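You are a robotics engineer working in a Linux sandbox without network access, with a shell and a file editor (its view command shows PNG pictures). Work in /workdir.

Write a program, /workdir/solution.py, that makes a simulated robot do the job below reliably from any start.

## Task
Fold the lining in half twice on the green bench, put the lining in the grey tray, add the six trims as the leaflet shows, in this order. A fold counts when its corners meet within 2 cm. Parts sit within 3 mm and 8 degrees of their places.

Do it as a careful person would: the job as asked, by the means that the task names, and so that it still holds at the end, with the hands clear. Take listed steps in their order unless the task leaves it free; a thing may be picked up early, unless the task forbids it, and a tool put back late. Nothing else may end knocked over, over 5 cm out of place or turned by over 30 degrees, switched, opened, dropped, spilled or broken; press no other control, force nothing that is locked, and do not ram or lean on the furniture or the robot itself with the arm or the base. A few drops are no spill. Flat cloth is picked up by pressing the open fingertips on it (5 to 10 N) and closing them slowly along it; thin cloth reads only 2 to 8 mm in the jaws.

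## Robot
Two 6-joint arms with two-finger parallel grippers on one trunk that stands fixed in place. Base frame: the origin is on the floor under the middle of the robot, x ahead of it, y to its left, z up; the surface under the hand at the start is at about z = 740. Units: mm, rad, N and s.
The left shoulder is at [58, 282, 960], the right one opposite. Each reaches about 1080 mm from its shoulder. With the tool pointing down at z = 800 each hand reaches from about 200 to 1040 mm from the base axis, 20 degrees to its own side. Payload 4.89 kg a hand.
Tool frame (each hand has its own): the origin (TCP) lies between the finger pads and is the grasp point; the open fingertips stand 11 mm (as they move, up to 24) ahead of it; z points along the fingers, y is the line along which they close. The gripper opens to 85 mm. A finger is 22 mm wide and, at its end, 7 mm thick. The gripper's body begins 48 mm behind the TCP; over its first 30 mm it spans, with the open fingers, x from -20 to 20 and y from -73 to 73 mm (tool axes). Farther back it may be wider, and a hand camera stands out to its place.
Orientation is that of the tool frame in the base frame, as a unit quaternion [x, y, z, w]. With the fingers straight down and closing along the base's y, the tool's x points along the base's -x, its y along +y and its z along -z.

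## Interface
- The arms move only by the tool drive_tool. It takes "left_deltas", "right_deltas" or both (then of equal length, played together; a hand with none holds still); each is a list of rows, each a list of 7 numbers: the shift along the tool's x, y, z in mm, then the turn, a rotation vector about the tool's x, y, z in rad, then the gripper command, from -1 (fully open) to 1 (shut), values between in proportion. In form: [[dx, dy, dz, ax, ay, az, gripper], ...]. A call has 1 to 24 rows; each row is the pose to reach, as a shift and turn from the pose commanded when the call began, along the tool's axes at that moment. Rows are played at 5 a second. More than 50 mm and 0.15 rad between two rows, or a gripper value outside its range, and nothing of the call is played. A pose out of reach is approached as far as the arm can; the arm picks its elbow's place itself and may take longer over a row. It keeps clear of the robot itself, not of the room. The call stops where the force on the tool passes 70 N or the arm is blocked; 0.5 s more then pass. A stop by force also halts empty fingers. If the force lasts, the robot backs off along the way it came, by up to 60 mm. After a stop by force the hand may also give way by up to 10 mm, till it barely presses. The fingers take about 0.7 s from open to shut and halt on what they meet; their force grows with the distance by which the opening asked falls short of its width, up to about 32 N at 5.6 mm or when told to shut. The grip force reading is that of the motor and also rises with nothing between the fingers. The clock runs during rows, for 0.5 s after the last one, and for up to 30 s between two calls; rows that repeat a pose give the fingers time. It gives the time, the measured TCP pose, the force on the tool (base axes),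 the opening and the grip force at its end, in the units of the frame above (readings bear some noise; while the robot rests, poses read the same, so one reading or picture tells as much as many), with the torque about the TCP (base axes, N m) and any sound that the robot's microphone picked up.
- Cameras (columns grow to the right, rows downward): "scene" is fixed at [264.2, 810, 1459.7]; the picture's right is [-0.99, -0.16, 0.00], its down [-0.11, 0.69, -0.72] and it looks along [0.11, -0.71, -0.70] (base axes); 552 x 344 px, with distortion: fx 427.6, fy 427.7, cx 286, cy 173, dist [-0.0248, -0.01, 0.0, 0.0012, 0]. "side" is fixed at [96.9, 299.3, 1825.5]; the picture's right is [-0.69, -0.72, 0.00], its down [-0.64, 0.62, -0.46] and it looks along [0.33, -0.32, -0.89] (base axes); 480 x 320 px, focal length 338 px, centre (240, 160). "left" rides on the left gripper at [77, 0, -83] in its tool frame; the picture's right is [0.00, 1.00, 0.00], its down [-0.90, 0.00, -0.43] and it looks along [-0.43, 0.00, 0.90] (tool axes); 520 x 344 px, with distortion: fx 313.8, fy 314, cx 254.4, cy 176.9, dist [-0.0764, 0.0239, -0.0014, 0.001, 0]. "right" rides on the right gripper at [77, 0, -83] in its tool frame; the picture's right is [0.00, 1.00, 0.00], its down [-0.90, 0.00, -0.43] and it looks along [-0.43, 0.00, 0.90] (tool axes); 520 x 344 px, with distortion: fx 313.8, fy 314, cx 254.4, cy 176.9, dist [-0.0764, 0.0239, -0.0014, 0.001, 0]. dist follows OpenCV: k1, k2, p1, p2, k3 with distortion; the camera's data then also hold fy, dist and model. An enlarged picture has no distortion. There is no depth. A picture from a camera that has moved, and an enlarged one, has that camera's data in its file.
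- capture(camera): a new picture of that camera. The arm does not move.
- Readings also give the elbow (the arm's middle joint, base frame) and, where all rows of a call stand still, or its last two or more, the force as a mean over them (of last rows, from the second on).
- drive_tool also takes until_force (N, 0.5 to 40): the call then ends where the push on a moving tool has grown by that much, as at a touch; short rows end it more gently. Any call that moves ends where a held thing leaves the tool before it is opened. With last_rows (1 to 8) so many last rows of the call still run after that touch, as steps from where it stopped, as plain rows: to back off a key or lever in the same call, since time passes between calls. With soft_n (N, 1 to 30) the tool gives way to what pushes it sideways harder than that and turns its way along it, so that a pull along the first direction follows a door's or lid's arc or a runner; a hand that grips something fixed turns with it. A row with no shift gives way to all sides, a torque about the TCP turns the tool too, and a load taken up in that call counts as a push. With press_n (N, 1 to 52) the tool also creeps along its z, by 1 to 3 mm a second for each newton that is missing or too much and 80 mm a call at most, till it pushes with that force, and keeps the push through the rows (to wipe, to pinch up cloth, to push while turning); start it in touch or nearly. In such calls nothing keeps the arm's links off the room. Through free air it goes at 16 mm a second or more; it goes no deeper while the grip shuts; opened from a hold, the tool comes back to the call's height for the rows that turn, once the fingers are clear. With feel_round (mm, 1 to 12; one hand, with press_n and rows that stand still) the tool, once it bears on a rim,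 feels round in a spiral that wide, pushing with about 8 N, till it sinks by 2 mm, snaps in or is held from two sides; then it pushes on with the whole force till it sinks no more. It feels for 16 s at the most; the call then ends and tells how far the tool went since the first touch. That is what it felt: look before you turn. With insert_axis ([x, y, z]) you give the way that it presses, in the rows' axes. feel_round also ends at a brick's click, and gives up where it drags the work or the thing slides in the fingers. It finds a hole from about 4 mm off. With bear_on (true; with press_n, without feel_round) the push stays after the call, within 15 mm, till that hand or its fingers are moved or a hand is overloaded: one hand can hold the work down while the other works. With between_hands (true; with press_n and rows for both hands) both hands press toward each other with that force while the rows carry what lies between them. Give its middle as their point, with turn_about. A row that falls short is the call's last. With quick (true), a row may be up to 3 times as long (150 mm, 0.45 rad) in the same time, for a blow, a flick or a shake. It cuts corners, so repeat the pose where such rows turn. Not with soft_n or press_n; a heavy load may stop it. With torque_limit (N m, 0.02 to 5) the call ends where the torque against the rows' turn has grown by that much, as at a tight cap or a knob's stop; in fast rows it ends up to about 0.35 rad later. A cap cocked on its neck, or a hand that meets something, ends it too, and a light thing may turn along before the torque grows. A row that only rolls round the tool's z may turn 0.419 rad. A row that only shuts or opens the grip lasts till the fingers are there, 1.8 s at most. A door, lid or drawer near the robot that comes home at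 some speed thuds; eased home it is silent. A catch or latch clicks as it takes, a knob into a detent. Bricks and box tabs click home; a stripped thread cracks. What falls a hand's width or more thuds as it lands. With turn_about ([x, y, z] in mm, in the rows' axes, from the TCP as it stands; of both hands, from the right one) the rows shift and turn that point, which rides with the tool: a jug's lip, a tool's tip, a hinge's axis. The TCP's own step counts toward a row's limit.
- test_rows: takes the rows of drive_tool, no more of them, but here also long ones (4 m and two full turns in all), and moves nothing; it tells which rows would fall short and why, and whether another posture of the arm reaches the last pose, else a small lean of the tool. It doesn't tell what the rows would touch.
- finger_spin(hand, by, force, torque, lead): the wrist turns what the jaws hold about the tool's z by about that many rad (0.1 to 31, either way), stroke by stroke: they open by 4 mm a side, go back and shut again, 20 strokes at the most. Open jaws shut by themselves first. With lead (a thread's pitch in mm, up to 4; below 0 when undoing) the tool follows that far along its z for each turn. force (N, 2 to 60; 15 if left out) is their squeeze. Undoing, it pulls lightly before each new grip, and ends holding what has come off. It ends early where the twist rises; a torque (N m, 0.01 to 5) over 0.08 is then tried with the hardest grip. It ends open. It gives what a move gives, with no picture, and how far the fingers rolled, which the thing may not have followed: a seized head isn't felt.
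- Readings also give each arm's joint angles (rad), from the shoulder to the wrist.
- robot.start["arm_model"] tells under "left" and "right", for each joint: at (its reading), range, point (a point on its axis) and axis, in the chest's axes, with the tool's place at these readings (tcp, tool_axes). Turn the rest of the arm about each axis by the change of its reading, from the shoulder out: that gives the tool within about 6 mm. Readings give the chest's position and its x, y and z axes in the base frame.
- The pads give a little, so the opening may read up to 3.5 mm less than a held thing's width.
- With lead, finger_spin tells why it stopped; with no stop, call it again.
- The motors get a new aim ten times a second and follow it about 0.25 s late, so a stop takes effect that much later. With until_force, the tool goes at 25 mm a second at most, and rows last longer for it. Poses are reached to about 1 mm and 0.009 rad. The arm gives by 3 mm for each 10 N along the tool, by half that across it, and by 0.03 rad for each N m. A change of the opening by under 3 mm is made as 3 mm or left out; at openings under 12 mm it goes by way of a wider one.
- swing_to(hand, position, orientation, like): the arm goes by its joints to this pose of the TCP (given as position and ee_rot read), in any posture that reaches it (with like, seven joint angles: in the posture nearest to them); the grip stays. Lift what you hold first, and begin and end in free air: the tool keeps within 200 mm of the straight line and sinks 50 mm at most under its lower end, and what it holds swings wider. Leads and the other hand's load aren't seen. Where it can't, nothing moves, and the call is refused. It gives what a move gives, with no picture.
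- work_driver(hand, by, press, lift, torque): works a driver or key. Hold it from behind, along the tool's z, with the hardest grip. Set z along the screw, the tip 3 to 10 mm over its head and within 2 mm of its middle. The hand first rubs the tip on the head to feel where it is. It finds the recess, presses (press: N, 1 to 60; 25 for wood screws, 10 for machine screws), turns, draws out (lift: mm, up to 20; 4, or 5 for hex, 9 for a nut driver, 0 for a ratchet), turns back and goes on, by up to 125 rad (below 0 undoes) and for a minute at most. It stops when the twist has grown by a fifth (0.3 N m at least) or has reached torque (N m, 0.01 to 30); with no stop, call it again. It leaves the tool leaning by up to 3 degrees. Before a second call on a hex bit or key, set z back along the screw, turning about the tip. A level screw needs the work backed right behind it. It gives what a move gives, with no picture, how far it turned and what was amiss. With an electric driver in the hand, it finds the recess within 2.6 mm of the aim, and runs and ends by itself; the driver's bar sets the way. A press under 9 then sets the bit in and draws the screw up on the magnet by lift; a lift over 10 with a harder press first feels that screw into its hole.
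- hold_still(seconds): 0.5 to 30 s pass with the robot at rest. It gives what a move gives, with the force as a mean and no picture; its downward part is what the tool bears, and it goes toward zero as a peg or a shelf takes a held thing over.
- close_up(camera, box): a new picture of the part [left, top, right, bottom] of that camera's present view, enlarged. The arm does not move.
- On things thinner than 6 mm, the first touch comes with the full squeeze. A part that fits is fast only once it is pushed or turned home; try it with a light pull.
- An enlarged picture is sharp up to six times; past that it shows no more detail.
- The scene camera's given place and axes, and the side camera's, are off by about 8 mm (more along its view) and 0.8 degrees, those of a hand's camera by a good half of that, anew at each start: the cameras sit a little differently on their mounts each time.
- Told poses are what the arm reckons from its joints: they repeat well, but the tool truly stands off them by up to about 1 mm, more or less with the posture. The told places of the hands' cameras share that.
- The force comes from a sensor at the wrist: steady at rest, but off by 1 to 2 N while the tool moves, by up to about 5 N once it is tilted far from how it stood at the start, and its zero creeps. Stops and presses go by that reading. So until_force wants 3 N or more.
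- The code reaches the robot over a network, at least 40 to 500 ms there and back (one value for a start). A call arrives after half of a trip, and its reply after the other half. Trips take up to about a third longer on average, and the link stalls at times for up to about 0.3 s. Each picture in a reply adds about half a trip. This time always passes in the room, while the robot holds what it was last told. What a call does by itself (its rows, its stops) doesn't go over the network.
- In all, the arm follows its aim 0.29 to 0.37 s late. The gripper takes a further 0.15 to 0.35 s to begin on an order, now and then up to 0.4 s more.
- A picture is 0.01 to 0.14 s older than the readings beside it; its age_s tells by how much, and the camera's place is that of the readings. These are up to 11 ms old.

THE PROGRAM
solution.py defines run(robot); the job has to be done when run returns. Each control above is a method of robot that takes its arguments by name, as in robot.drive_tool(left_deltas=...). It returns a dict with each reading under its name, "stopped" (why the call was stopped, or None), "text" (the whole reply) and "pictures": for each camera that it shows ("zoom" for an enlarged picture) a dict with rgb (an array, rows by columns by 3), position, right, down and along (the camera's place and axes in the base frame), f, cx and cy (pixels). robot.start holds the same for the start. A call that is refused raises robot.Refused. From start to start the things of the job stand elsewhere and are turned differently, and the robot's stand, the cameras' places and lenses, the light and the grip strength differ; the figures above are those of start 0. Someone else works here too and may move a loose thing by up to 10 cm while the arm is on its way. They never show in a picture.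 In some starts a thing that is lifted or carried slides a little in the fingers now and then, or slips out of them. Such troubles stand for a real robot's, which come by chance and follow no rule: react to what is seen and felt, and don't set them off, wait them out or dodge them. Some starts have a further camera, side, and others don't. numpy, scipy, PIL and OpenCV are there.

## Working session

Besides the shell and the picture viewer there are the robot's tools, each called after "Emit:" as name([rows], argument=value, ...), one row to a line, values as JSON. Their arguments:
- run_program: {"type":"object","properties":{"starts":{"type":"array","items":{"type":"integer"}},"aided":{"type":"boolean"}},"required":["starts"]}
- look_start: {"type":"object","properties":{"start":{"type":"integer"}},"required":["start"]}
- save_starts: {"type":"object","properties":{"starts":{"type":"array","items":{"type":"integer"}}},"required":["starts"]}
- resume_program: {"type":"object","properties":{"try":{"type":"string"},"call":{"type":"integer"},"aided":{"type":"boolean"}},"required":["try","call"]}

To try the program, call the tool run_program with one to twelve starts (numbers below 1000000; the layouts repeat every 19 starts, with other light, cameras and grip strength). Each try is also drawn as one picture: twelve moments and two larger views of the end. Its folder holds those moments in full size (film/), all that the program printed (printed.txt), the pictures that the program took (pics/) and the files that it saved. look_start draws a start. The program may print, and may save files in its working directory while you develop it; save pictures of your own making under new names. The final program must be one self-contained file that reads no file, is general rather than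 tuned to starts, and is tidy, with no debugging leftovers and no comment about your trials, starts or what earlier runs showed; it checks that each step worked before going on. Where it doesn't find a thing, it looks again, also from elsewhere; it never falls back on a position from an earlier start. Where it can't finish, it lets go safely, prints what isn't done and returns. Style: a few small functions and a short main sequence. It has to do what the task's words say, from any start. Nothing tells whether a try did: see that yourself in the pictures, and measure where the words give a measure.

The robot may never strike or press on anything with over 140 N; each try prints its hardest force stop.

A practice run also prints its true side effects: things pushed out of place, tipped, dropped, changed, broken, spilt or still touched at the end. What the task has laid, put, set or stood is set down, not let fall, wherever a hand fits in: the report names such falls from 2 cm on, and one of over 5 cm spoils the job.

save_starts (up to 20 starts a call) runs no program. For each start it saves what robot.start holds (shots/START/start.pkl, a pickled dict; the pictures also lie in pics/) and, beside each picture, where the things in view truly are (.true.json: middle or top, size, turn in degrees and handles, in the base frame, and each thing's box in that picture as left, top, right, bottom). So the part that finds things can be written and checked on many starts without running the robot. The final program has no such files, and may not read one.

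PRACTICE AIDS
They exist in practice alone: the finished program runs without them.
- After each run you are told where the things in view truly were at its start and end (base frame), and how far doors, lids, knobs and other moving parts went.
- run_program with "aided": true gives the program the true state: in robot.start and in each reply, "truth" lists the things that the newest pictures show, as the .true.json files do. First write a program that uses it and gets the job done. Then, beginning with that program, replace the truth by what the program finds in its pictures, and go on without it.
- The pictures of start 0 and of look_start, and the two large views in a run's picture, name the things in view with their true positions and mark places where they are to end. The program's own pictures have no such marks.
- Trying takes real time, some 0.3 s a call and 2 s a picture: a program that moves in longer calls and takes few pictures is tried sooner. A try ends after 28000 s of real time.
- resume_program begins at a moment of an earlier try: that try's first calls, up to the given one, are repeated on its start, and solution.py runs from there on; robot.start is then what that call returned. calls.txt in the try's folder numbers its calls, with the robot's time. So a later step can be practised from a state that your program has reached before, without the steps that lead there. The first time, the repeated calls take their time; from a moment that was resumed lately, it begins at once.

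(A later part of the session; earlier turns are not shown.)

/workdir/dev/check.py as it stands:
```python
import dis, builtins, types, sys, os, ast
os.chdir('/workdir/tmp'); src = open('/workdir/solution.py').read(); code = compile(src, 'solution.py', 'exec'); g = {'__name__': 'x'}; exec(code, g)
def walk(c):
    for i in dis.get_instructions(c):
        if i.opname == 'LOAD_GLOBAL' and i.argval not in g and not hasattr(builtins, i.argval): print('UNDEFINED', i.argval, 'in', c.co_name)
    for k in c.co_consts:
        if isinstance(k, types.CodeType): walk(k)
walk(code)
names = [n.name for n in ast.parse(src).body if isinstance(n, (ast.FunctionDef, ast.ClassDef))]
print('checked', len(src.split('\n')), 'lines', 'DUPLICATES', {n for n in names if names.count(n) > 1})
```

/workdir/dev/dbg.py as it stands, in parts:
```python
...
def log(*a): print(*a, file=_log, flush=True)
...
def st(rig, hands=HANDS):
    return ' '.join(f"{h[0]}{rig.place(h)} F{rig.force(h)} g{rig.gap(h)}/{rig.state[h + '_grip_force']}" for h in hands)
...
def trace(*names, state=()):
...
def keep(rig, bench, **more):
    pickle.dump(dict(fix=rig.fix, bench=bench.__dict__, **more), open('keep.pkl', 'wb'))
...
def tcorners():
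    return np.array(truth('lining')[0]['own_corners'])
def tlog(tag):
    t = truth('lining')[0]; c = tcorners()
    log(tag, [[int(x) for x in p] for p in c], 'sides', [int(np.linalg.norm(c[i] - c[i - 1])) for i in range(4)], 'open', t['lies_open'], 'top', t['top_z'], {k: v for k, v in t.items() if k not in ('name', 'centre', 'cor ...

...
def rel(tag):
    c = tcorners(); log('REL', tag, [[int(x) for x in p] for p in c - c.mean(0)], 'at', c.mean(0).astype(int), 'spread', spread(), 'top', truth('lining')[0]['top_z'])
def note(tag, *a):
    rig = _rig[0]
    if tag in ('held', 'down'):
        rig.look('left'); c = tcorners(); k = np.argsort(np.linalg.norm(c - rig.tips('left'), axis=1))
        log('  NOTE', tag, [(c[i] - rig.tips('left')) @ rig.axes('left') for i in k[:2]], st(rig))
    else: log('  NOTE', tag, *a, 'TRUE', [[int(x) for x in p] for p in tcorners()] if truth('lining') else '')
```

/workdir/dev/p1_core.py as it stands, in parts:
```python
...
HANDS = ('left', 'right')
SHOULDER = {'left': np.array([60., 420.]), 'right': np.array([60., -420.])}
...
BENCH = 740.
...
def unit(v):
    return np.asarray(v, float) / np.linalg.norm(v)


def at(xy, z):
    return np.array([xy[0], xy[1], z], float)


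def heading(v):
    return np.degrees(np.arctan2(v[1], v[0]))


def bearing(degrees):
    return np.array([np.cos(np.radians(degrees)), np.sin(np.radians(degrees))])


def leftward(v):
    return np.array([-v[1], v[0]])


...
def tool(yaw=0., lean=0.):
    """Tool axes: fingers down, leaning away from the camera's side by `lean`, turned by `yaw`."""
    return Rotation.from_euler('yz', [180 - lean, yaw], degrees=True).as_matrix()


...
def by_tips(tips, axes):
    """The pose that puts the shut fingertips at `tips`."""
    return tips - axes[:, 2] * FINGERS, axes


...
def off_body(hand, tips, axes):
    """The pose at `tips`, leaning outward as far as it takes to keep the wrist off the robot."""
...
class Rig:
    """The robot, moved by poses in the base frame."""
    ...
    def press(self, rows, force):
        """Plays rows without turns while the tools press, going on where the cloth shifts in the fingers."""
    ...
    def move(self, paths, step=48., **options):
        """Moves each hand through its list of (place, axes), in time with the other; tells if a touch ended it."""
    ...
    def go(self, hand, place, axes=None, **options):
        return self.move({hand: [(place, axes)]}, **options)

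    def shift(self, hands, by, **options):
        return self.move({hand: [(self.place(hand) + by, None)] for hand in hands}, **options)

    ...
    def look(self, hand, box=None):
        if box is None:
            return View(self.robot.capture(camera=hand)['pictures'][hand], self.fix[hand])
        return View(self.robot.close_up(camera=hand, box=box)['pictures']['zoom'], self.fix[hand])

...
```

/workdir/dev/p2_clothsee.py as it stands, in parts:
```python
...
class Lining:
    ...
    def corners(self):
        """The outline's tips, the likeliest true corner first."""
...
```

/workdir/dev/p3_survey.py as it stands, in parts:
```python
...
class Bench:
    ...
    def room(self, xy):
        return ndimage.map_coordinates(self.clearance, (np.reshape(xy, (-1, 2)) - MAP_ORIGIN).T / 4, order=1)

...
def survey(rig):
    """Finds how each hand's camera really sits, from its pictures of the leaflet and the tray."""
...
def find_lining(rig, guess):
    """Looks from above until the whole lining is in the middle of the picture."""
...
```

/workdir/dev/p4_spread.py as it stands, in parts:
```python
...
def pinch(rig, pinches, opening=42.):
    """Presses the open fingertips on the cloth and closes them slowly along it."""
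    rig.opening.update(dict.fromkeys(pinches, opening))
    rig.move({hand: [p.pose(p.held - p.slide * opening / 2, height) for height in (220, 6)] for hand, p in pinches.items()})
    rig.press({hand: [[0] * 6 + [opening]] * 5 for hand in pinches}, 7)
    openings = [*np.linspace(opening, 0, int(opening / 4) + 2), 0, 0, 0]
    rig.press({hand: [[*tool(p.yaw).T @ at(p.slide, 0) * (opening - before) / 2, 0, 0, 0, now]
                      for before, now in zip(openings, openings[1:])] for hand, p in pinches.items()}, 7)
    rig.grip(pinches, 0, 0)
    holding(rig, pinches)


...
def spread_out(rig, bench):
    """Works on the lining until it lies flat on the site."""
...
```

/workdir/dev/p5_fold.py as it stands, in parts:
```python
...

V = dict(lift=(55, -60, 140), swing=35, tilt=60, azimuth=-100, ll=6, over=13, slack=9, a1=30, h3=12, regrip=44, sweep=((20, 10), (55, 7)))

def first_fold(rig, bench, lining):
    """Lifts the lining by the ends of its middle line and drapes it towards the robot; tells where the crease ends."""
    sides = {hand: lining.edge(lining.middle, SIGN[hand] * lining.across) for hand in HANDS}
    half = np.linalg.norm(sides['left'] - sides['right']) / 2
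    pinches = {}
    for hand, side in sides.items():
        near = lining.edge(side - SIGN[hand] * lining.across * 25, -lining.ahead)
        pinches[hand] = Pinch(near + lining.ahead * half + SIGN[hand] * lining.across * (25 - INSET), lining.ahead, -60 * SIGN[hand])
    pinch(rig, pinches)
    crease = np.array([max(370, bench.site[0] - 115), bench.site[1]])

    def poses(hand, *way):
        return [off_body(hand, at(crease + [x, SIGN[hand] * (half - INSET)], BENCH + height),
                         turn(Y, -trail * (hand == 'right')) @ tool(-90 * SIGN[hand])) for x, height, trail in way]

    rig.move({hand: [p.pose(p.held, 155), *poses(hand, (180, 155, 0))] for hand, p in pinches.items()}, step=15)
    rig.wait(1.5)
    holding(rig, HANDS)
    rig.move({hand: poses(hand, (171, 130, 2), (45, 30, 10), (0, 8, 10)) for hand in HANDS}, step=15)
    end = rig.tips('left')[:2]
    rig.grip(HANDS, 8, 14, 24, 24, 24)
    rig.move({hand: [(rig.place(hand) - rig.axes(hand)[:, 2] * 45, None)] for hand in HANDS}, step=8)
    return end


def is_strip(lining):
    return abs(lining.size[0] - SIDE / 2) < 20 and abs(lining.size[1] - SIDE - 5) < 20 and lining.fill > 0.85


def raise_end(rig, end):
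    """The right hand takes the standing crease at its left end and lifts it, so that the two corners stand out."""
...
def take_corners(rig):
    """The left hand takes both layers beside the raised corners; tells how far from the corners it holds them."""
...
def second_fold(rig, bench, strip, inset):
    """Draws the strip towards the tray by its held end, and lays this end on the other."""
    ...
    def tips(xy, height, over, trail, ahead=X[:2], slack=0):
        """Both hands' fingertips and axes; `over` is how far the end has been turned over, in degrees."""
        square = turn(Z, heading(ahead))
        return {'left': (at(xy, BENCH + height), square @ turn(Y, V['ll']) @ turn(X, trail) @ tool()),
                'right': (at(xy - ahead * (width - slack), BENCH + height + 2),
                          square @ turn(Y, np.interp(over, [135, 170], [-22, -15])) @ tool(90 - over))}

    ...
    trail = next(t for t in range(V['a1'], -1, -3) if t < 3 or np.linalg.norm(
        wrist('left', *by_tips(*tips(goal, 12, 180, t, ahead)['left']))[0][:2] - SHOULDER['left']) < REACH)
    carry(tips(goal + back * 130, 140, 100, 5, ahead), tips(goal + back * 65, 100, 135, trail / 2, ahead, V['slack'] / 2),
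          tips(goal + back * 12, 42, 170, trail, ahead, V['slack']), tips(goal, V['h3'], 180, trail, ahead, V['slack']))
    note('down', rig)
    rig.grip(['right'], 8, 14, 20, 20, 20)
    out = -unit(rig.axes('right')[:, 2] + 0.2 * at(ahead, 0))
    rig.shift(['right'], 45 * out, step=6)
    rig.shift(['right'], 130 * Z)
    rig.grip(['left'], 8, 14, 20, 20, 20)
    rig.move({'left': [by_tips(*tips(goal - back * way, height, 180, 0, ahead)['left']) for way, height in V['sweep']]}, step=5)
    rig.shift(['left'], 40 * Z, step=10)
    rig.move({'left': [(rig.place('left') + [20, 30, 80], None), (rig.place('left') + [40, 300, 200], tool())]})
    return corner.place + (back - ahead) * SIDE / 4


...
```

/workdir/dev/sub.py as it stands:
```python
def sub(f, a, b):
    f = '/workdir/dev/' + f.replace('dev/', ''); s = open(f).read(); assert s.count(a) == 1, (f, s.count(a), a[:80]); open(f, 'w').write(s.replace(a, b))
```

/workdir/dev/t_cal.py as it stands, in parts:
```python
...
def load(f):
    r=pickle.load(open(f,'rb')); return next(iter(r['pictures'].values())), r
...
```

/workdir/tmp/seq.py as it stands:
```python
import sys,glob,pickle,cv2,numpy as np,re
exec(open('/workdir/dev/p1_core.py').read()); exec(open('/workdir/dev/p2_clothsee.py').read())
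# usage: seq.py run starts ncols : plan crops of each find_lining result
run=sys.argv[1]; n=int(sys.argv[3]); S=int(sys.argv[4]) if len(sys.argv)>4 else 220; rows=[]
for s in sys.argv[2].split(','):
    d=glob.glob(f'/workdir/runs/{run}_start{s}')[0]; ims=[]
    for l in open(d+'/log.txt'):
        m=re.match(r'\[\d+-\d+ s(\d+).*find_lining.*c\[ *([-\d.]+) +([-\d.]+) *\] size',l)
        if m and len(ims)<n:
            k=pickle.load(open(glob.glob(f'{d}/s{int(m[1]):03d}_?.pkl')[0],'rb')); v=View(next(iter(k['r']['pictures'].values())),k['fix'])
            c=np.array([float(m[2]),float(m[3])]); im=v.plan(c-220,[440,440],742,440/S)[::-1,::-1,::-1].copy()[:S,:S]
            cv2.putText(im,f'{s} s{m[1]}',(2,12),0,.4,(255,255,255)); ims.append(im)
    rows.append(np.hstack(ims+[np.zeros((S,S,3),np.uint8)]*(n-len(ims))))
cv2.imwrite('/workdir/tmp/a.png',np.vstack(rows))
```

View /workdir/tmp/a.png

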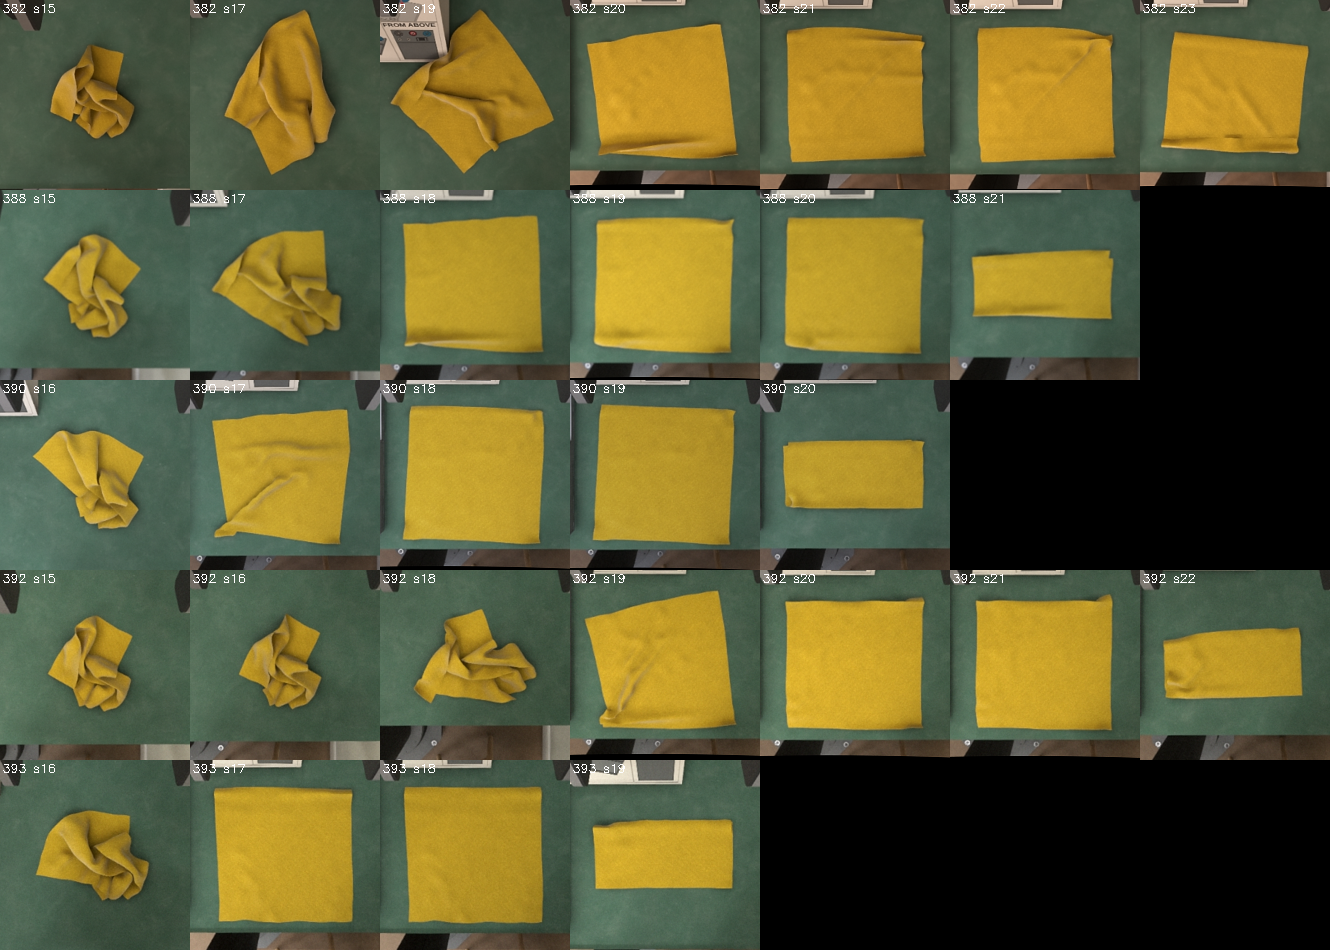

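```bash
cd /workdir
cat >> dev/dbg.py <<'E'
def layout(robot):
    import json, glob
    mine = {t['name']: np.array(t['centre']) for t in robot.start['truth'] if 'centre' in t}
    def far(n):
        things = json.load(open(glob.glob(f'/workdir/shots/{n}/**/*scene*.true.json', recursive=True)[0]))['things']
        return sum(np.linalg.norm(mine[t['name']] - t['centre']) for t in things if t['name'] in ('lining', 'zip tape roll') and t['name'] in mine)
    return min(range(19), key=far)
E
cat > tmp/ed.py <<'E'
from sub import sub
f='p5_fold.py'
sub(f,"*poses(hand, (180, 155, 0))]","*poses(hand, V['glide'][0])]")
sub(f,'''    rig.move({hand: poses(hand, (171, 130, 2), (45, 30, 10), (0, 8, 10)) for hand in HANDS}, step=15)''','''    note('hang')
    rig.move({hand: poses(hand, *V['glide'][1:]) for hand in HANDS}, step=V['speed'])''')
sub(f,"V = dict(","V = dict(glide=[(215, 148, 0), (135, 118, 3), (40, 32, 10), (0, 8, 10)], speed=20, ")
sub(f,'''    rig.shift(['right'], 130 * Z)
''','''    rig.shift(['right'], 60 * Z)
    rig.go('right', *off_body('right', rig.tips('right') + V['away'], rig.axes('right')))
''')
sub(f,"V = dict(","V = dict(away=(-75, 0, 50), ")
f='p4_spread.py'
sub(f,'''    rig.press({hand: [[0] * 6 + [opening]] * 5 for hand in pinches}, 7)
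''','''    note('free')
    rig.press({hand: [[0] * 6 + [opening]] * 5 for hand in pinches}, 7)
    note('pressed')
''')
sub('dbg.py',"    if tag in ('held', 'down'):","""    if tag in ('free', 'pressed'): log('  NOTE', tag, st(rig))
    elif tag == 'hang':
        rig.look('left'); log('  NOTE hang', [[int(x) for x in c - rig.tips('left') * [1, 0, 1]] for c in tcorners()])
    elif tag in ('held', 'down'):""")
E
PYTHONPATH=dev python3 tmp/ed.py
cat > dev/e42.py <<'E'
def slide(rig, start, end, force=6):
    rig.opening['right'] = 0.
    rig.move({'right': [off_body('right', at(start, BENCH + h), tool()) for h in (200, 40)]})
    axes = max((off_body('right', at(xy, BENCH), tool())[1] for xy in (start, end, (start + end) / 2)), key=lambda a: a[2, 2])
    rig.go('right', *by_tips(at(start, BENCH + 7), axes), step=10)
    n = int(np.linalg.norm(end - start) / 14) + 1
    rig.press({'right': [[0] * 7] * 5 + [[*axes.T @ at(end - start, 0) * k / n, 0, 0, 0, 0] for k in range(1, n + 1)]}, force)
    rig.shift(['right'], 60 * Z, step=25)
def choose(bench, lining, last):
    best = 0, None, None
    for c in lining.corners():
        start = c.place + 18 * unit(sum(c.edges))
        if bench.room(start)[0] < 30 and start[0] > 300 or start[0] < 228 or last is not None and np.linalg.norm(start - last) < 45: continue
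        away = heading(unit(-sum(c.edges)) + unit(c.place - lining.centre))
        want = np.clip(260 - np.linalg.norm(c.place - lining.centre), 30, 150) * (1.4 if lining.area < 55000 else 1)
        for swerve in range(-60, 61, 10):
            for length in np.arange(30, want + 1, 10):
                p = start + length * bearing(away + swerve)
                out = p - SHOULDER['right']
                if p[0] < 235 or (p[0] > 300 and bench.room(p)[0] < 60) or np.linalg.norm(out) < 185 or p[1] < bench.wall + 170 or abs(leftward(unit(out)) @ p) < 215: break
                worth = length * np.cos(np.radians(swerve)) / (1 + c.doubt / 3)
                if worth > best[0]: best = worth, start, p
    return best[1:]
trace('find_lining', 'drag', 'lay_out', 'first_fold', 'raise_end', 'take_corners', 'second_fold', 'put_in_tray', 'survey', 'put_down', 'iron', 'slide', state=('pinch',))
def run(robot):
    n = layout(robot); log('VARIANT', n)
    rig = Rig(robot); bench = survey(rig); keep(rig, bench); log('site', bench.site, 'wall', bench.wall)
    try:
        if n in (3, 7, 10, 13, 15):
            if n in (10, 13): V['speed'] = 40
            lining = spread_out(rig, bench); tlog('RESULT spread')
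            end = first_fold(rig, bench, lining)
            strip = find_lining(rig, end + [60, -140]); tlog('RESULT strip ' + str(is_strip(strip)))
            if n != 13: return
            raise_end(rig, end)
            middle = second_fold(rig, bench, strip, take_corners(rig))
            packet = find_lining(rig, middle); rel('RESULT packet')
            return
        lining, last = find_lining(rig, np.array([400., -500.])), None
        for k in range(8):
            start, last = choose(bench, lining, last)
            if start is None: break
            slide(rig, start, last); lining = find_lining(rig, lining.centre + (last - start) / 2)
        tlog('RESULT slid')
    except Failed as e:
        log('RESULT FAILED', e, st(rig)); rig.look('left'); rig.look('right')
E
dev/mk e42
```

```text
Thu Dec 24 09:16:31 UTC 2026
checked 976 lines DUPLICATES set()
```

Emit:
run_program(starts=[383,387,390,393,395,382,388,389,392,397,384], aided=true)

```text
start 383: the program ran to its end; ended at 597 s after 222 calls; force stops 0; side effects: none; picture: runs/053_start383/film.png
truly, at the start (base frame, mm): lining middle [524.0, -470.0, 755.0], its own corners [[510.0, -512.0, 741.0], [435.0, -485.0, 744.0], [473.0, -320.0, 741.0], [630.0, -528.0, 741.0]], 36% lying open; green bench top [720.0, 25.0, 740.0], turned 90.0 degrees; grey tray top [460.0, 70.0, 746.0], turned -90.0 degrees; small webbing roll middle [608.0, 373.0, 760.0], turned -4.0 degrees; small thread cone middle [434.0, 339.0, 788.0], turned 68.0 degrees; zip tape roll middle [547.0, 258.0, 764.0], turned -88.0 degrees; wound bobbin middle [497.0, 314.0, 755.0], turned 154.0 degrees; wound bobbin middle [479.0, 265.0, 755.0], turned -88.0 degrees; strap buckle middle [360.0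, 263.0, 753.0], turned -165.0 degrees; grey tray middle [520.0, 70.0, 774.0], turned -90.0 degrees; trims board middle [531.0, 292.0, 747.0], turned -88.0 degrees; tray leaflet middle [790.0, -110.0, 873.0], turned -90.0 degrees; roll of pouch cloth middle [954.0, -500.0, 782.0], turned -180.0 degrees
truly, at the end (base frame, mm): lining middle [478.0, -272.0, 742.0], its own corners [[365.0, -426.0, 744.0], [361.0, -128.0, 743.0], [600.0, -144.0, 752.0], [604.0, -421.0, 741.0]], 83% lying open; green bench top [720.0, 25.0, 740.0], turned 90.0 degrees; grey tray top [460.0, 70.0, 746.0], turned -90.0 degrees; small webbing roll middle [608.0, 373.0, 760.0], turned -4.0 degrees; small thread cone middle [434.0, 339.0, 788.0], turned 68.0 degrees; zip tape roll middle [547.0, 258.0, 764.0], turned -88.0 degrees; wound bobbin middle [497.0, 314.0, 755.0], turned 154.0 degrees; wound bobbin middle [479.0, 265.0, 755.0], turned -88.0 degrees; strap buckle middle [360.0, 263.0, 753.0], turned -165.0 degrees; trims board middle [531.0, 292.0, 747.0], turned -88.0 degrees; tray leaflet middle [790.0, -110.0, 873.0], turned -90.0 degrees

start 387: the program ran to its end; ended at 218 s after 119 calls; force stops 0; side effects: none; picture: runs/053_start387/film.png
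truly, at the start (base frame, mm): lining middle [359.0, -552.0, 758.0], its own corners [[320.0, -564.0, 741.0], [282.0, -499.0, 750.0], [344.0, -476.0, 791.0], [409.0, -661.0, 741.0]], 29% lying open; green bench top [620.0, 25.0, 740.0], turned 90.0 degrees; grey tray top [360.0, 70.0, 746.0], turned -90.0 degrees; small webbing roll middle [563.0, 351.0, 761.0], turned -111.0 degrees; small thread cone middle [469.0, 332.0, 788.0], turned -87.0 degrees; zip tape roll middle [418.0, 257.0, 764.0], turned -87.0 degrees; wound bobbin middle [400.0, 317.0, 755.0], turned -38.0 degrees; wound bobbin middle [350.0, 264.0, 755.0], turned -87.0 degrees; strap buckle middle [271.0, 353.0, 755.0], turned 64.0 degrees; grey tray middle [420.0, 70.0, 774.0], turned -90.0 degrees; trims board middle [401.0, 291.0, 747.0], turned -87.0 degrees; tray leaflet middle [690.0, -110.0, 873.0], turned -90.0 degrees
truly, at the end (base frame, mm): lining middle [437.0, -274.0, 742.0], its own corners [[506.0, -432.0, 742.0], [508.0, -121.0, 741.0], [513.0, -113.0, 741.0], [511.0, -431.0, 741.0]], 52% lying open; green bench top [620.0, 25.0, 740.0], turned 90.0 degrees; grey tray top [360.0, 70.0, 746.0], turned -90.0 degrees; small webbing roll middle [563.0, 351.0, 761.0], turned -111.0 degrees; small thread cone middle [469.0, 332.0, 788.0], turned -87.0 degrees; zip tape roll middle [418.0, 257.0, 764.0], turned -87.0 degrees; wound bobbin middle [400.0, 317.0, 755.0], turned -38.0 degrees; wound bobbin middle [350.0, 264.0, 755.0], turned -87.0 degrees; strap buckle middle [271.0, 353.0, 755.0], turned 64.0 degrees; trims board middle [401.0, 291.0, 747.0], turned -87.0 degrees; tray leaflet middle [690.0, -110.0, 873.0], turned -90.0 degrees

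start 390: the program ran to its end; ended at 553 s after 263 calls; force stops 0; side effects: none; picture: runs/053_start390/film.png
truly, at the start (base frame, mm): lining middle [487.0, -411.0, 754.0], its own corners [[447.0, -431.0, 741.0], [411.0, -368.0, 745.0], [550.0, -257.0, 741.0], [549.0, -514.0, 741.0]], 37% lying open; green bench top [670.0, 75.0, 740.0], turned 90.0 degrees; grey tray top [410.0, 120.0, 746.0], turned -90.0 degrees; small webbing roll middle [603.0, 414.0, 760.0], turned 78.0 degrees; small thread cone middle [338.0, 397.0, 788.0], turned 24.0 degrees; zip tape roll middle [472.0, 302.0, 764.0], turned -90.0 degrees; wound bobbin middle [466.0, 378.0, 755.0], turned 28.0 degrees; wound bobbin middle [405.0, 376.0, 755.0], turned 53.0 degrees; strap buckle middle [303.0, 286.0, 755.0], turned 1.0 degrees; tray leaflet middle [740.0, -60.0, 873.0], turned -90.0 degrees; grey tray middle [470.0, 120.0, 774.0], turned -90.0 degrees; trims board middle [457.0, 337.0, 747.0], turned -90.0 degrees; roll of pouch cloth middle [904.0, -450.0, 782.0], turned -180.0 degrees
truly, at the end (base frame, mm): lining middle [436.0, -223.0, 742.0], its own corners [[511.0, -382.0, 741.0], [507.0, -66.0, 745.0], [510.0, -63.0, 745.0], [512.0, -379.0, 741.0]], 52% lying open; green bench top [670.0, 75.0, 740.0], turned 90.0 degrees; grey tray top [410.0, 120.0, 746.0], turned -90.0 degrees; small webbing roll middle [603.0, 414.0, 760.0], turned 78.0 degrees; small thread cone middle [338.0, 397.0, 788.0], turned 24.0 degrees; zip tape roll middle [472.0, 302.0, 764.0], turned -90.0 degrees; wound bobbin middle [466.0, 378.0, 755.0], turned 28.0 degrees; wound bobbin middle [405.0, 376.0, 755.0], turned 53.0 degrees; strap buckle middle [303.0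, 286.0, 755.0], turned 1.0 degrees; trims board middle [457.0, 337.0, 747.0], turned -90.0 degrees; tray leaflet middle [740.0, -60.0, 873.0], turned -90.0 degrees; grey tray middle [470.0, 120.0, 774.0], turned -90.0 degrees

start 393: the program ran to its end; ended at 230 s after 114 calls; force stops 0; side effects: lining is still touched; picture: runs/053_start393/film.png
truly, at the start (base frame, mm): lining middle [448.0, -456.0, 754.0], its own corners [[422.0, -498.0, 741.0], [353.0, -455.0, 741.0], [413.0, -302.0, 741.0], [549.0, -519.0, 741.0]], 37% lying open; green bench top [620.0, 125.0, 740.0], turned 90.0 degrees; grey tray top [360.0, 170.0, 746.0], turned -90.0 degrees; small webbing roll middle [539.0, 377.0, 761.0], turned 18.0 degrees; small thread cone middle [550.0, 485.0, 784.0], turned 137.0 degrees; zip tape roll middle [397.0, 363.0, 764.0], turned 83.0 degrees; wound bobbin middle [425.0, 426.0, 755.0], turned 8.0 degrees; wound bobbin middle [328.0, 362.0, 755.0], turned -126.0 degrees; strap buckle middle [265.0, 361.0, 755.0], turned -177.0 degrees; tray leaflet middle [690.0, -10.0, 873.0], turned -90.0 degrees; grey tray middle [420.0, 170.0, 774.0], turned -90.0 degrees; trims board middle [414.0, 404.0, 747.0], turned -94.0 degrees; roll of pouch cloth middle [854.0, -400.0, 782.0], turned -180.0 degrees
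truly, at the end (base frame, mm): lining middle [384.0, -166.0, 742.0], its own corners [[521.0, -323.0, 756.0], [529.0, -16.0, 741.0], [254.0, 2.0, 747.0], [227.0, -308.0, 752.0]], 91% lying open; green bench top [620.0, 125.0, 740.0], turned 90.0 degrees; grey tray top [360.0, 170.0, 746.0], turned -90.0 degrees; small webbing roll middle [539.0, 377.0, 761.0], turned 18.0 degrees; small thread cone middle [550.0, 485.0, 784.0], turned 137.0 degrees; zip tape roll middle [397.0, 363.0, 764.0], turned 83.0 degrees; wound bobbin middle [425.0, 426.0, 755.0], turned 8.0 degrees; wound bobbin middle [328.0, 362.0, 755.0], turned -126.0 degrees; strap buckle middle [265.0, 361.0, 755.0], turned -177.0 degrees; grey tray middle [420.0, 170.0, 774.0], turned -90.0 degrees; tray leaflet middle [690.0, -10.0, 873.0], turned -90.0 degrees; trims board middle [414.0, 404.0, 747.0], turned -94.0 degrees

start 395: the program ran to its end; ended at 128 s after 79 calls; force stops 0; side effects: none; picture: runs/053_start395/film.png
truly, at the start (base frame, mm): lining middle [479.0, -492.0, 757.0], its own corners [[443.0, -518.0, 741.0], [434.0, -497.0, 758.0], [440.0, -371.0, 741.0], [587.0, -550.0, 741.0]], 31% lying open; green bench top [670.0, 75.0, 740.0], turned 90.0 degrees; grey tray top [410.0, 120.0, 746.0], turned -90.0 degrees; small webbing roll middle [611.0, 299.0, 761.0], turned -123.0 degrees; small thread cone middle [539.0, 429.0, 784.0], turned -84.0 degrees; zip tape roll middle [480.0, 305.0, 764.0], turned -90.0 degrees; wound bobbin middle [370.0, 293.0, 755.0], turned 114.0 degrees; wound bobbin middle [411.0, 358.0, 755.0], turned -111.0 degrees; strap buckle middle [332.0, 344.0, 760.0], turned -177.0 degrees; grey tray middle [470.0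, 120.0, 774.0], turned -90.0 degrees; tray leaflet middle [740.0, -60.0, 873.0], turned -90.0 degrees; trims board middle [465.0, 340.0, 747.0], turned -90.0 degrees
truly, at the end (base frame, mm): lining middle [410.0, -274.0, 753.0], its own corners [[452.0, -419.0, 741.0], [297.0, -233.0, 741.0], [394.0, -153.0, 741.0], [477.0, -367.0, 751.0]], 29% lying open; grey tray top [410.0, 120.0, 746.0], turned -90.0 degrees; small webbing roll middle [611.0, 299.0, 761.0], turned -123.0 degrees; small thread cone middle [539.0, 429.0, 784.0], turned -84.0 degrees; zip tape roll middle [480.0, 305.0, 764.0], turned -90.0 degrees; wound bobbin middle [370.0, 293.0, 755.0], turned 114.0 degrees; wound bobbin middle [411.0, 358.0, 755.0], turned -111.0 degrees; strap buckle middle [332.0, 344.0, 760.0], turned -177.0 degrees; tray leaflet middle [740.0, -60.0, 873.0], turned -90.0 degrees; grey tray middle [470.0, 120.0, 774.0], turned -90.0 degrees

start 382: the program ran to its end; ended at 176 s after 114 calls; force stops 0; side effects: none; picture: runs/053_start382/film.png
truly, at the start (base frame, mm): lining middle [426.0, -448.0, 758.0], its own corners [[394.0, -480.0, 741.0], [342.0, -437.0, 755.0], [368.0, -394.0, 745.0], [524.0, -515.0, 741.0]], 27% lying open; green bench top [620.0, 125.0, 740.0], turned 90.0 degrees; grey tray top [360.0, 170.0, 746.0], turned -90.0 degrees; small webbing roll middle [582.0, 346.0, 760.0], turned -114.0 degrees; small thread cone middle [529.0, 421.0, 788.0], turned 93.0 degrees; zip tape roll middle [418.0, 372.0, 764.0], turned -18.0 degrees; wound bobbin middle [312.0, 428.0, 755.0], turned -132.0 degrees; wound bobbin middle [407.0, 433.0, 755.0], turned 87.0 degrees; strap buckle middle [295.0, 350.0,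 759.0], turned 19.0 degrees; tray leaflet middle [690.0, -10.0, 873.0], turned -90.0 degrees; grey tray middle [420.0, 170.0, 774.0], turned -90.0 degrees; trims board middle [415.0, 390.0, 747.0], turned -90.0 degrees
truly, at the end (base frame, mm): lining middle [518.0, -313.0, 742.0], its own corners [[490.0, -531.0, 741.0], [301.0, -284.0, 741.0], [554.0, -98.0, 741.0], [736.0, -338.0, 741.0]], 95% lying open; green bench top [620.0, 125.0, 740.0], turned 90.0 degrees; grey tray top [360.0, 170.0, 746.0], turned -90.0 degrees; small webbing roll middle [582.0, 346.0, 760.0], turned -114.0 degrees; small thread cone middle [529.0, 421.0, 788.0], turned 93.0 degrees; zip tape roll middle [418.0, 372.0, 764.0], turned -18.0 degrees; wound bobbin middle [312.0, 428.0, 755.0], turned -132.0 degrees; wound bobbin middle [407.0, 433.0, 755.0], turned 87.0 degrees; strap buckle middle [295.0, 350.0, 759.0], turned 19.0 degrees; trims board middle [415.0, 390.0, 747.0], turned -90.0 degrees; grey tray middle [420.0, 170.0, 774.0], turned -90.0 degrees

start 388: the program ran to its end; ended at 163 s after 111 calls; force stops 0; side effects: none; picture: runs/053_start388/film.png
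truly, at the start (base frame, mm): lining middle [442.0, -526.0, 756.0], its own corners [[397.0, -546.0, 741.0], [368.0, -474.0, 748.0], [443.0, -446.0, 747.0], [493.0, -634.0, 741.0]], 32% lying open; green bench top [670.0, 75.0, 740.0], turned 90.0 degrees; grey tray top [410.0, 120.0, 746.0], turned -90.0 degrees; small webbing roll middle [634.0, 401.0, 759.0], turned -174.0 degrees; small thread cone middle [489.0, 402.0, 788.0], turned -18.0 degrees; zip tape roll middle [480.0, 305.0, 764.0], turned -90.0 degrees; wound bobbin middle [418.0, 344.0, 755.0], turned 171.0 degrees; wound bobbin middle [373.0, 383.0, 755.0], turned -103.0 degrees; strap buckle middle [565.0, 313.0, 755.0], turned 3.0 degrees; tray leaflet middle [740.0, -60.0, 873.0], turned -90.0 degrees; trims board middle [465.0, 340.0, 747.0], turned -90.0 degrees; grey tray middle [470.0, 120.0, 774.0], turned -90.0 degrees; roll of pouch cloth middle [904.0, -450.0, 782.0], turned -180.0 degrees
truly, at the end (base frame, mm): lining middle [478.0, -445.0, 741.0], its own corners [[360.0, -600.0, 741.0], [311.0, -299.0, 741.0], [628.0, -278.0, 741.0], [641.0, -592.0, 741.0]], 98% lying open; green bench top [670.0, 75.0, 740.0], turned 90.0 degrees; grey tray top [410.0, 120.0, 746.0], turned -90.0 degrees; small webbing roll middle [634.0, 401.0, 759.0], turned -174.0 degrees; small thread cone middle [489.0, 402.0, 788.0], turned -18.0 degrees; zip tape roll middle [480.0, 305.0, 764.0], turned -90.0 degrees; wound bobbin middle [418.0, 344.0, 755.0], turned 171.0 degrees; wound bobbin middle [373.0, 383.0, 755.0], turned -103.0 degrees; strap buckle middle [565.0, 313.0, 755.0], turned 3.0 degrees; trims board middle [465.0, 340.0, 747.0], turned -90.0 degrees; grey tray middle [470.0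, 120.0, 774.0], turned -90.0 degrees

start 389: the program ran to its end; ended at 200 s after 114 calls; force stops 0; side effects: none; picture: runs/053_start389/film.png
truly, at the start (base frame, mm): lining middle [388.0, -389.0, 755.0], its own corners [[360.0, -418.0, 741.0], [299.0, -371.0, 745.0], [355.0, -286.0, 741.0], [481.0, -476.0, 741.0]], 32% lying open; green bench top [620.0, 175.0, 740.0], turned 90.0 degrees; grey tray top [360.0, 220.0, 746.0], turned -90.0 degrees; small webbing roll middle [570.0, 451.0, 761.0], turned 163.0 degrees; small thread cone middle [461.0, 476.0, 788.0], turned -113.0 degrees; zip tape roll middle [417.0, 391.0, 764.0], turned -4.0 degrees; wound bobbin middle [399.0, 465.0, 755.0], turned 105.0 degrees; wound bobbin middle [362.0, 415.0, 755.0], turned -90.0 degrees; strap buckle middle [279.0, 424.0, 759.0], turned 163.0 degrees; tray leaflet middle [690.0, 40.0, 873.0], turned -90.0 degrees; trims board middle [415.0, 440.0, 747.0], turned -90.0 degrees; roll of pouch cloth middle [854.0, -350.0, 782.0], turned -180.0 degrees; grey tray middle [420.0, 220.0, 774.0], turned -90.0 degrees
truly, at the end (base frame, mm): lining middle [498.0, -205.0, 742.0], its own corners [[442.0, -415.0, 741.0], [290.0, -146.0, 741.0], [508.0, -23.0, 741.0], [703.0, -251.0, 741.0]], 90% lying open; green bench top [620.0, 175.0, 740.0], turned 90.0 degrees; grey tray top [360.0, 220.0, 746.0], turned -90.0 degrees; small webbing roll middle [570.0, 451.0, 761.0], turned 163.0 degrees; small thread cone middle [461.0, 476.0, 788.0], turned -113.0 degrees; zip tape roll middle [417.0, 391.0, 764.0], turned -4.0 degrees; wound bobbin middle [399.0, 465.0, 755.0], turned 105.0 degrees; wound bobbin middle [362.0, 415.0, 755.0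], turned -90.0 degrees; strap buckle middle [279.0, 424.0, 759.0], turned 163.0 degrees; trims board middle [415.0, 440.0, 747.0], turned -90.0 degrees; grey tray middle [420.0, 220.0, 774.0], turned -90.0 degrees; tray leaflet middle [690.0, 40.0, 873.0], turned -90.0 degrees

start 392: the program ran to its end; ended at 198 s after 111 calls; force stops 0; side effects: none; picture: runs/053_start392/film.png
truly, at the start (base frame, mm): lining middle [437.0, -505.0, 757.0], its own corners [[404.0, -528.0, 741.0], [350.0, -473.0, 741.0], [394.0, -463.0, 773.0], [513.0, -596.0, 741.0]], 28% lying open; green bench top [670.0, 75.0, 740.0], turned 90.0 degrees; grey tray top [410.0, 120.0, 746.0], turned -90.0 degrees; small webbing roll middle [490.0, 392.0, 761.0], turned 176.0 degrees; small thread cone middle [588.0, 473.0, 759.0], turned -164.0 degrees; zip tape roll middle [501.0, 302.0, 764.0], turned 120.0 degrees; wound bobbin middle [412.0, 380.0, 755.0], turned -90.0 degrees; wound bobbin middle [409.0, 332.0, 755.0], turned 83.0 degrees; strap buckle middle [327.0, 366.0, 759.0], turned 7.0 degrees; tray leaflet middle [740.0, -60.0, 873.0], turned -90.0 degrees; grey tray middle [470.0, 120.0, 774.0], turned -90.0 degrees; trims board middle [465.0, 340.0, 747.0], turned -90.0 degrees
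truly, at the end (base frame, mm): lining middle [474.0, -336.0, 742.0], its own corners [[361.0, -524.0, 741.0], [301.0, -219.0, 741.0], [461.0, -220.0, 743.0], [666.0, -441.0, 741.0]], 85% lying open; green bench top [670.0, 75.0, 740.0], turned 90.0 degrees; grey tray top [410.0, 120.0, 746.0], turned -90.0 degrees; small webbing roll middle [490.0, 392.0, 761.0], turned 176.0 degrees; small thread cone middle [588.0, 473.0, 759.0], turned -164.0 degrees; zip tape roll middle [501.0, 302.0, 764.0], turned 120.0 degrees; wound bobbin middle [412.0, 380.0, 755.0], turned -90.0 degrees; wound bobbin middle [409.0, 332.0, 755.0], turned 83.0 degrees; strap buckle middle [327.0, 366.0, 759.0], turned 7.0 degrees; trims board middle [465.0, 340.0, 747.0], turned -90.0 degrees; grey tray middle [470.0, 120.0, 774.0], turned -90.0 degrees

start 397: the program ran to its end; ended at 209 s after 117 calls; force stops 0; side effects: none; picture: runs/053_start397/film.png
truly, at the start (base frame, mm): lining middle [485.0, -383.0, 756.0], its own corners [[445.0, -404.0, 741.0], [433.0, -383.0, 754.0], [452.0, -308.0, 743.0], [557.0, -458.0, 741.0]], 26% lying open; green bench top [620.0, 125.0, 740.0], turned 90.0 degrees; grey tray top [360.0, 170.0, 746.0], turned -90.0 degrees; small webbing roll middle [543.0, 357.0, 761.0], turned -89.0 degrees; small thread cone middle [447.0, 481.0, 784.0], turned -148.0 degrees; zip tape roll middle [425.0, 341.0, 764.0], turned -79.0 degrees; wound bobbin middle [363.0, 428.0, 755.0], turned -89.0 degrees; wound bobbin middle [364.0, 363.0, 755.0], turned -89.0 degrees; strap buckle middle [275.0, 368.0, 758.0], turned 126.0 degrees; tray leaflet middle [692.0, -66.0, 873.0], turned -90.0 degrees; roll of pouch cloth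 middle [854.0, -400.0, 782.0], turned -180.0 degrees; grey tray middle [420.0, 170.0, 774.0], turned -90.0 degrees; trims board middle [417.0, 389.0, 747.0], turned -89.0 degrees; roll of pouch cloth middle [969.0, -410.0, 790.0], turned -180.0 degrees
truly, at the end (base frame, mm): lining middle [431.0, -359.0, 742.0], its own corners [[276.0, -515.0, 741.0], [280.0, -210.0, 741.0], [499.0, -222.0, 742.0], [587.0, -511.0, 741.0]], 91% lying open; green bench top [620.0, 125.0, 740.0], turned 90.0 degrees; grey tray top [360.0, 170.0, 746.0], turned -90.0 degrees; small webbing roll middle [543.0, 357.0, 761.0], turned -89.0 degrees; small thread cone middle [447.0, 481.0, 784.0], turned -148.0 degrees; zip tape roll middle [425.0, 341.0, 764.0], turned -79.0 degrees; wound bobbin middle [363.0, 428.0, 755.0], turned -89.0 degrees; wound bobbin middle [364.0, 363.0, 755.0], turned -89.0 degrees; strap buckle middle [275.0, 368.0, 758.0], turned 126.0 degrees; trims board middle [417.0, 389.0, 747.0], turned -89.0 degrees; grey tray middle [420.0, 170.0, 774.0], turned -90.0 degrees

start 384: the program ran to its end; ended at 168 s after 114 calls; force stops 0; side effects: none; picture: runs/053_start384/film.png
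truly, at the start (base frame, mm): lining middle [366.0, -433.0, 759.0], its own corners [[320.0, -468.0, 741.0], [298.0, -389.0, 747.0], [323.0, -369.0, 760.0], [451.0, -514.0, 741.0]], 27% lying open; green bench top [620.0, 125.0, 740.0], turned 90.0 degrees; grey tray top [360.0, 170.0, 746.0], turned -90.0 degrees; small webbing roll middle [543.0, 357.0, 761.0], turned 56.0 degrees; small thread cone middle [482.0, 448.0, 788.0], turned -81.0 degrees; zip tape roll middle [435.0, 351.0, 764.0], turned 38.0 degrees; wound bobbin middle [394.0, 424.0, 755.0], turned -47.0 degrees; wound bobbin middle [351.0, 334.0, 755.0], turned 75.0 degrees; strap buckle middle [274.0, 421.0, 759.0], turned -33.0 degrees; tray leaflet middle [691.0, -38.0, 873.0], turned -90.0 degrees; grey tray middle [420.0, 170.0, 774.0], turned -90.0 degrees; trims board middle [396.0, 383.0, 747.0], turned -91.0 degrees; roll of pouch cloth middle [854.0, -400.0, 782.0], turned -180.0 degrees
truly, at the end (base frame, mm): lining middle [509.0, -442.0, 742.0], its own corners [[470.0, -568.0, 742.0], [299.0, -370.0, 741.0], [582.0, -231.0, 741.0], [717.0, -518.0, 741.0]], 96% lying open; green bench top [620.0, 125.0, 740.0], turned 90.0 degrees; grey tray top [360.0, 170.0, 746.0], turned -90.0 degrees; small webbing roll middle [543.0, 357.0, 761.0], turned 56.0 degrees; small thread cone middle [482.0, 448.0, 788.0], turned -81.0 degrees; zip tape roll middle [435.0, 351.0, 764.0], turned 38.0 degrees; wound bobbin middle [394.0, 424.0, 755.0], turned -47.0 degrees; wound bobbin middle [351.0, 334.0, 755.0], turned 75.0 degrees; strap buckle middle [274.0, 421.0, 759.0], turned -33.0 degrees; trims board middle [396.0, 383.0, 747.0], turned -91.0 degrees; grey tray middle [420.0, 170.0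, 774.0], turned -90.0 degrees; roll of pouch cloth middle [854.0, -400.0, 782.0], turned -180.0 degrees
```

```bash
cd /workdir; tmp/res 053; grep -h "NOTE hang" runs/053_*/log.txt; grep -E "NOTE (free|pressed)" runs/053_start387/log.txt | tail -4; python3 tmp/seq.py 053 382,384,388,389,392,397 8 175
```

```text
== 382 2 acts:
 slid [[490, -531, 741], [301, -284, 741], [554, -98, 741], [736, -338, 741]] sides [312, 311, 314, 301] open 0.95 top 760.0 {}
== 383 3 acts: CCCCCCCCCCx
 FAILED the lining could not be spread flat l[ 452.1 380. 1078.5] F[-0.5 -0.4 1.1] g80.5/0.1 r[ 607. -272.1 1152. ] F[-2.5 -1.4 -0.1] g85.0/0.1
== 384 4 acts:
 slid [[470, -568, 742], [299, -370, 741], [582, -231, 741], [717, -518, 741]] sides [252, 261, 315, 317] open 0.96 top 764.0 {}
== 387 7 acts: ddFi
 strip True [5, 311, 9, 318] open 0.52 top 754.0 {}
== 388 8 acts:
 slid [[360, -600, 741], [311, -299, 741], [628, -278, 741], [641, -592, 741]] sides [281, 304, 317, 314] open 0.98 top 755.0 {}
== 389 9 acts:
 slid [[442, -415, 741], [290, -146, 741], [508, -23, 741], [703, -251, 741]] sides [308, 308, 250, 300] open 0.9 top 770.0 {}
== 390 10 acts: CFiiFiiFiiCFii
 strip True [3, 316, 4, 316] open 0.52 top 752.0 {}
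== 392 12 acts:
 slid [[361, -524, 741], [301, -219, 741], [461, -220, 743], [666, -441, 741]] sides [316, 310, 160, 301] open 0.85 top 762.0 {}
== 393 13 acts: CFiixxx
 FAILED the lining is not in the fingers l[387.6 -23.6 764.9] F[ 0.7 -0.7 2.6] g2.0/39.7 r[ 378.2 -310.4 766.2] F[ 0.9 -0.9 2.3] g0.0/32.2
== 395 15 acts: dxxx
 FAILED an arm could not get where it had to l[ 392.7 -175.1 980.4] F[ 0.4 -0.1 -0.3] g30.0/0.0 r[ 453.1 -352.2 980.3] F[-0.1 0.1 -0.9] g30.0/0.1
== 397 17 acts:
 slid [[276, -515, 741], [280, -210, 741], [499, -222, 742], [587, -511, 741]] sides [311, 305, 219, 302] open 0.91 top 763.0 {}
  NOTE hang [[2, -432, -138], [-1, -122, -142], [0, -113, -140], [2, -430, -137]]
  NOTE hang [[-14, -383, -136], [-3, -70, -142], [2, -64, -140], [-1, -380, -138]]
  NOTE free l[ 435.6 -198.1  770.4] F[ 0.1 -0.4  0.3] g42.4/0.1 r[ 560.4 -438.8  770. ] F[-0.2  0.3 -0.2] g42.0/0.1
  NOTE pressed l[ 435.6 -198.3  762.9] F[ 0.6 -0.3  5.5] g42.4/0.0 r[ 560.5 -439.1  763.3] F[-0.4  1.1  7.3] g42.4/0.6
  NOTE free l[ 392.1 -133.1  770.7] F[-0.5 -0.2  1.1] g42.0/0.0 r[ 389.3 -416.6  770.1] F[-0.2  0.8  0.3] g42.0/0.1
  NOTE pressed l[ 391.9 -132.8  763.4] F[ 0.1 -0.3  0.7] g42.0/0.0 r[ 389.8 -416.7  763.4] F[-0.4  0.1  3.7] g42.8/1.7
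```

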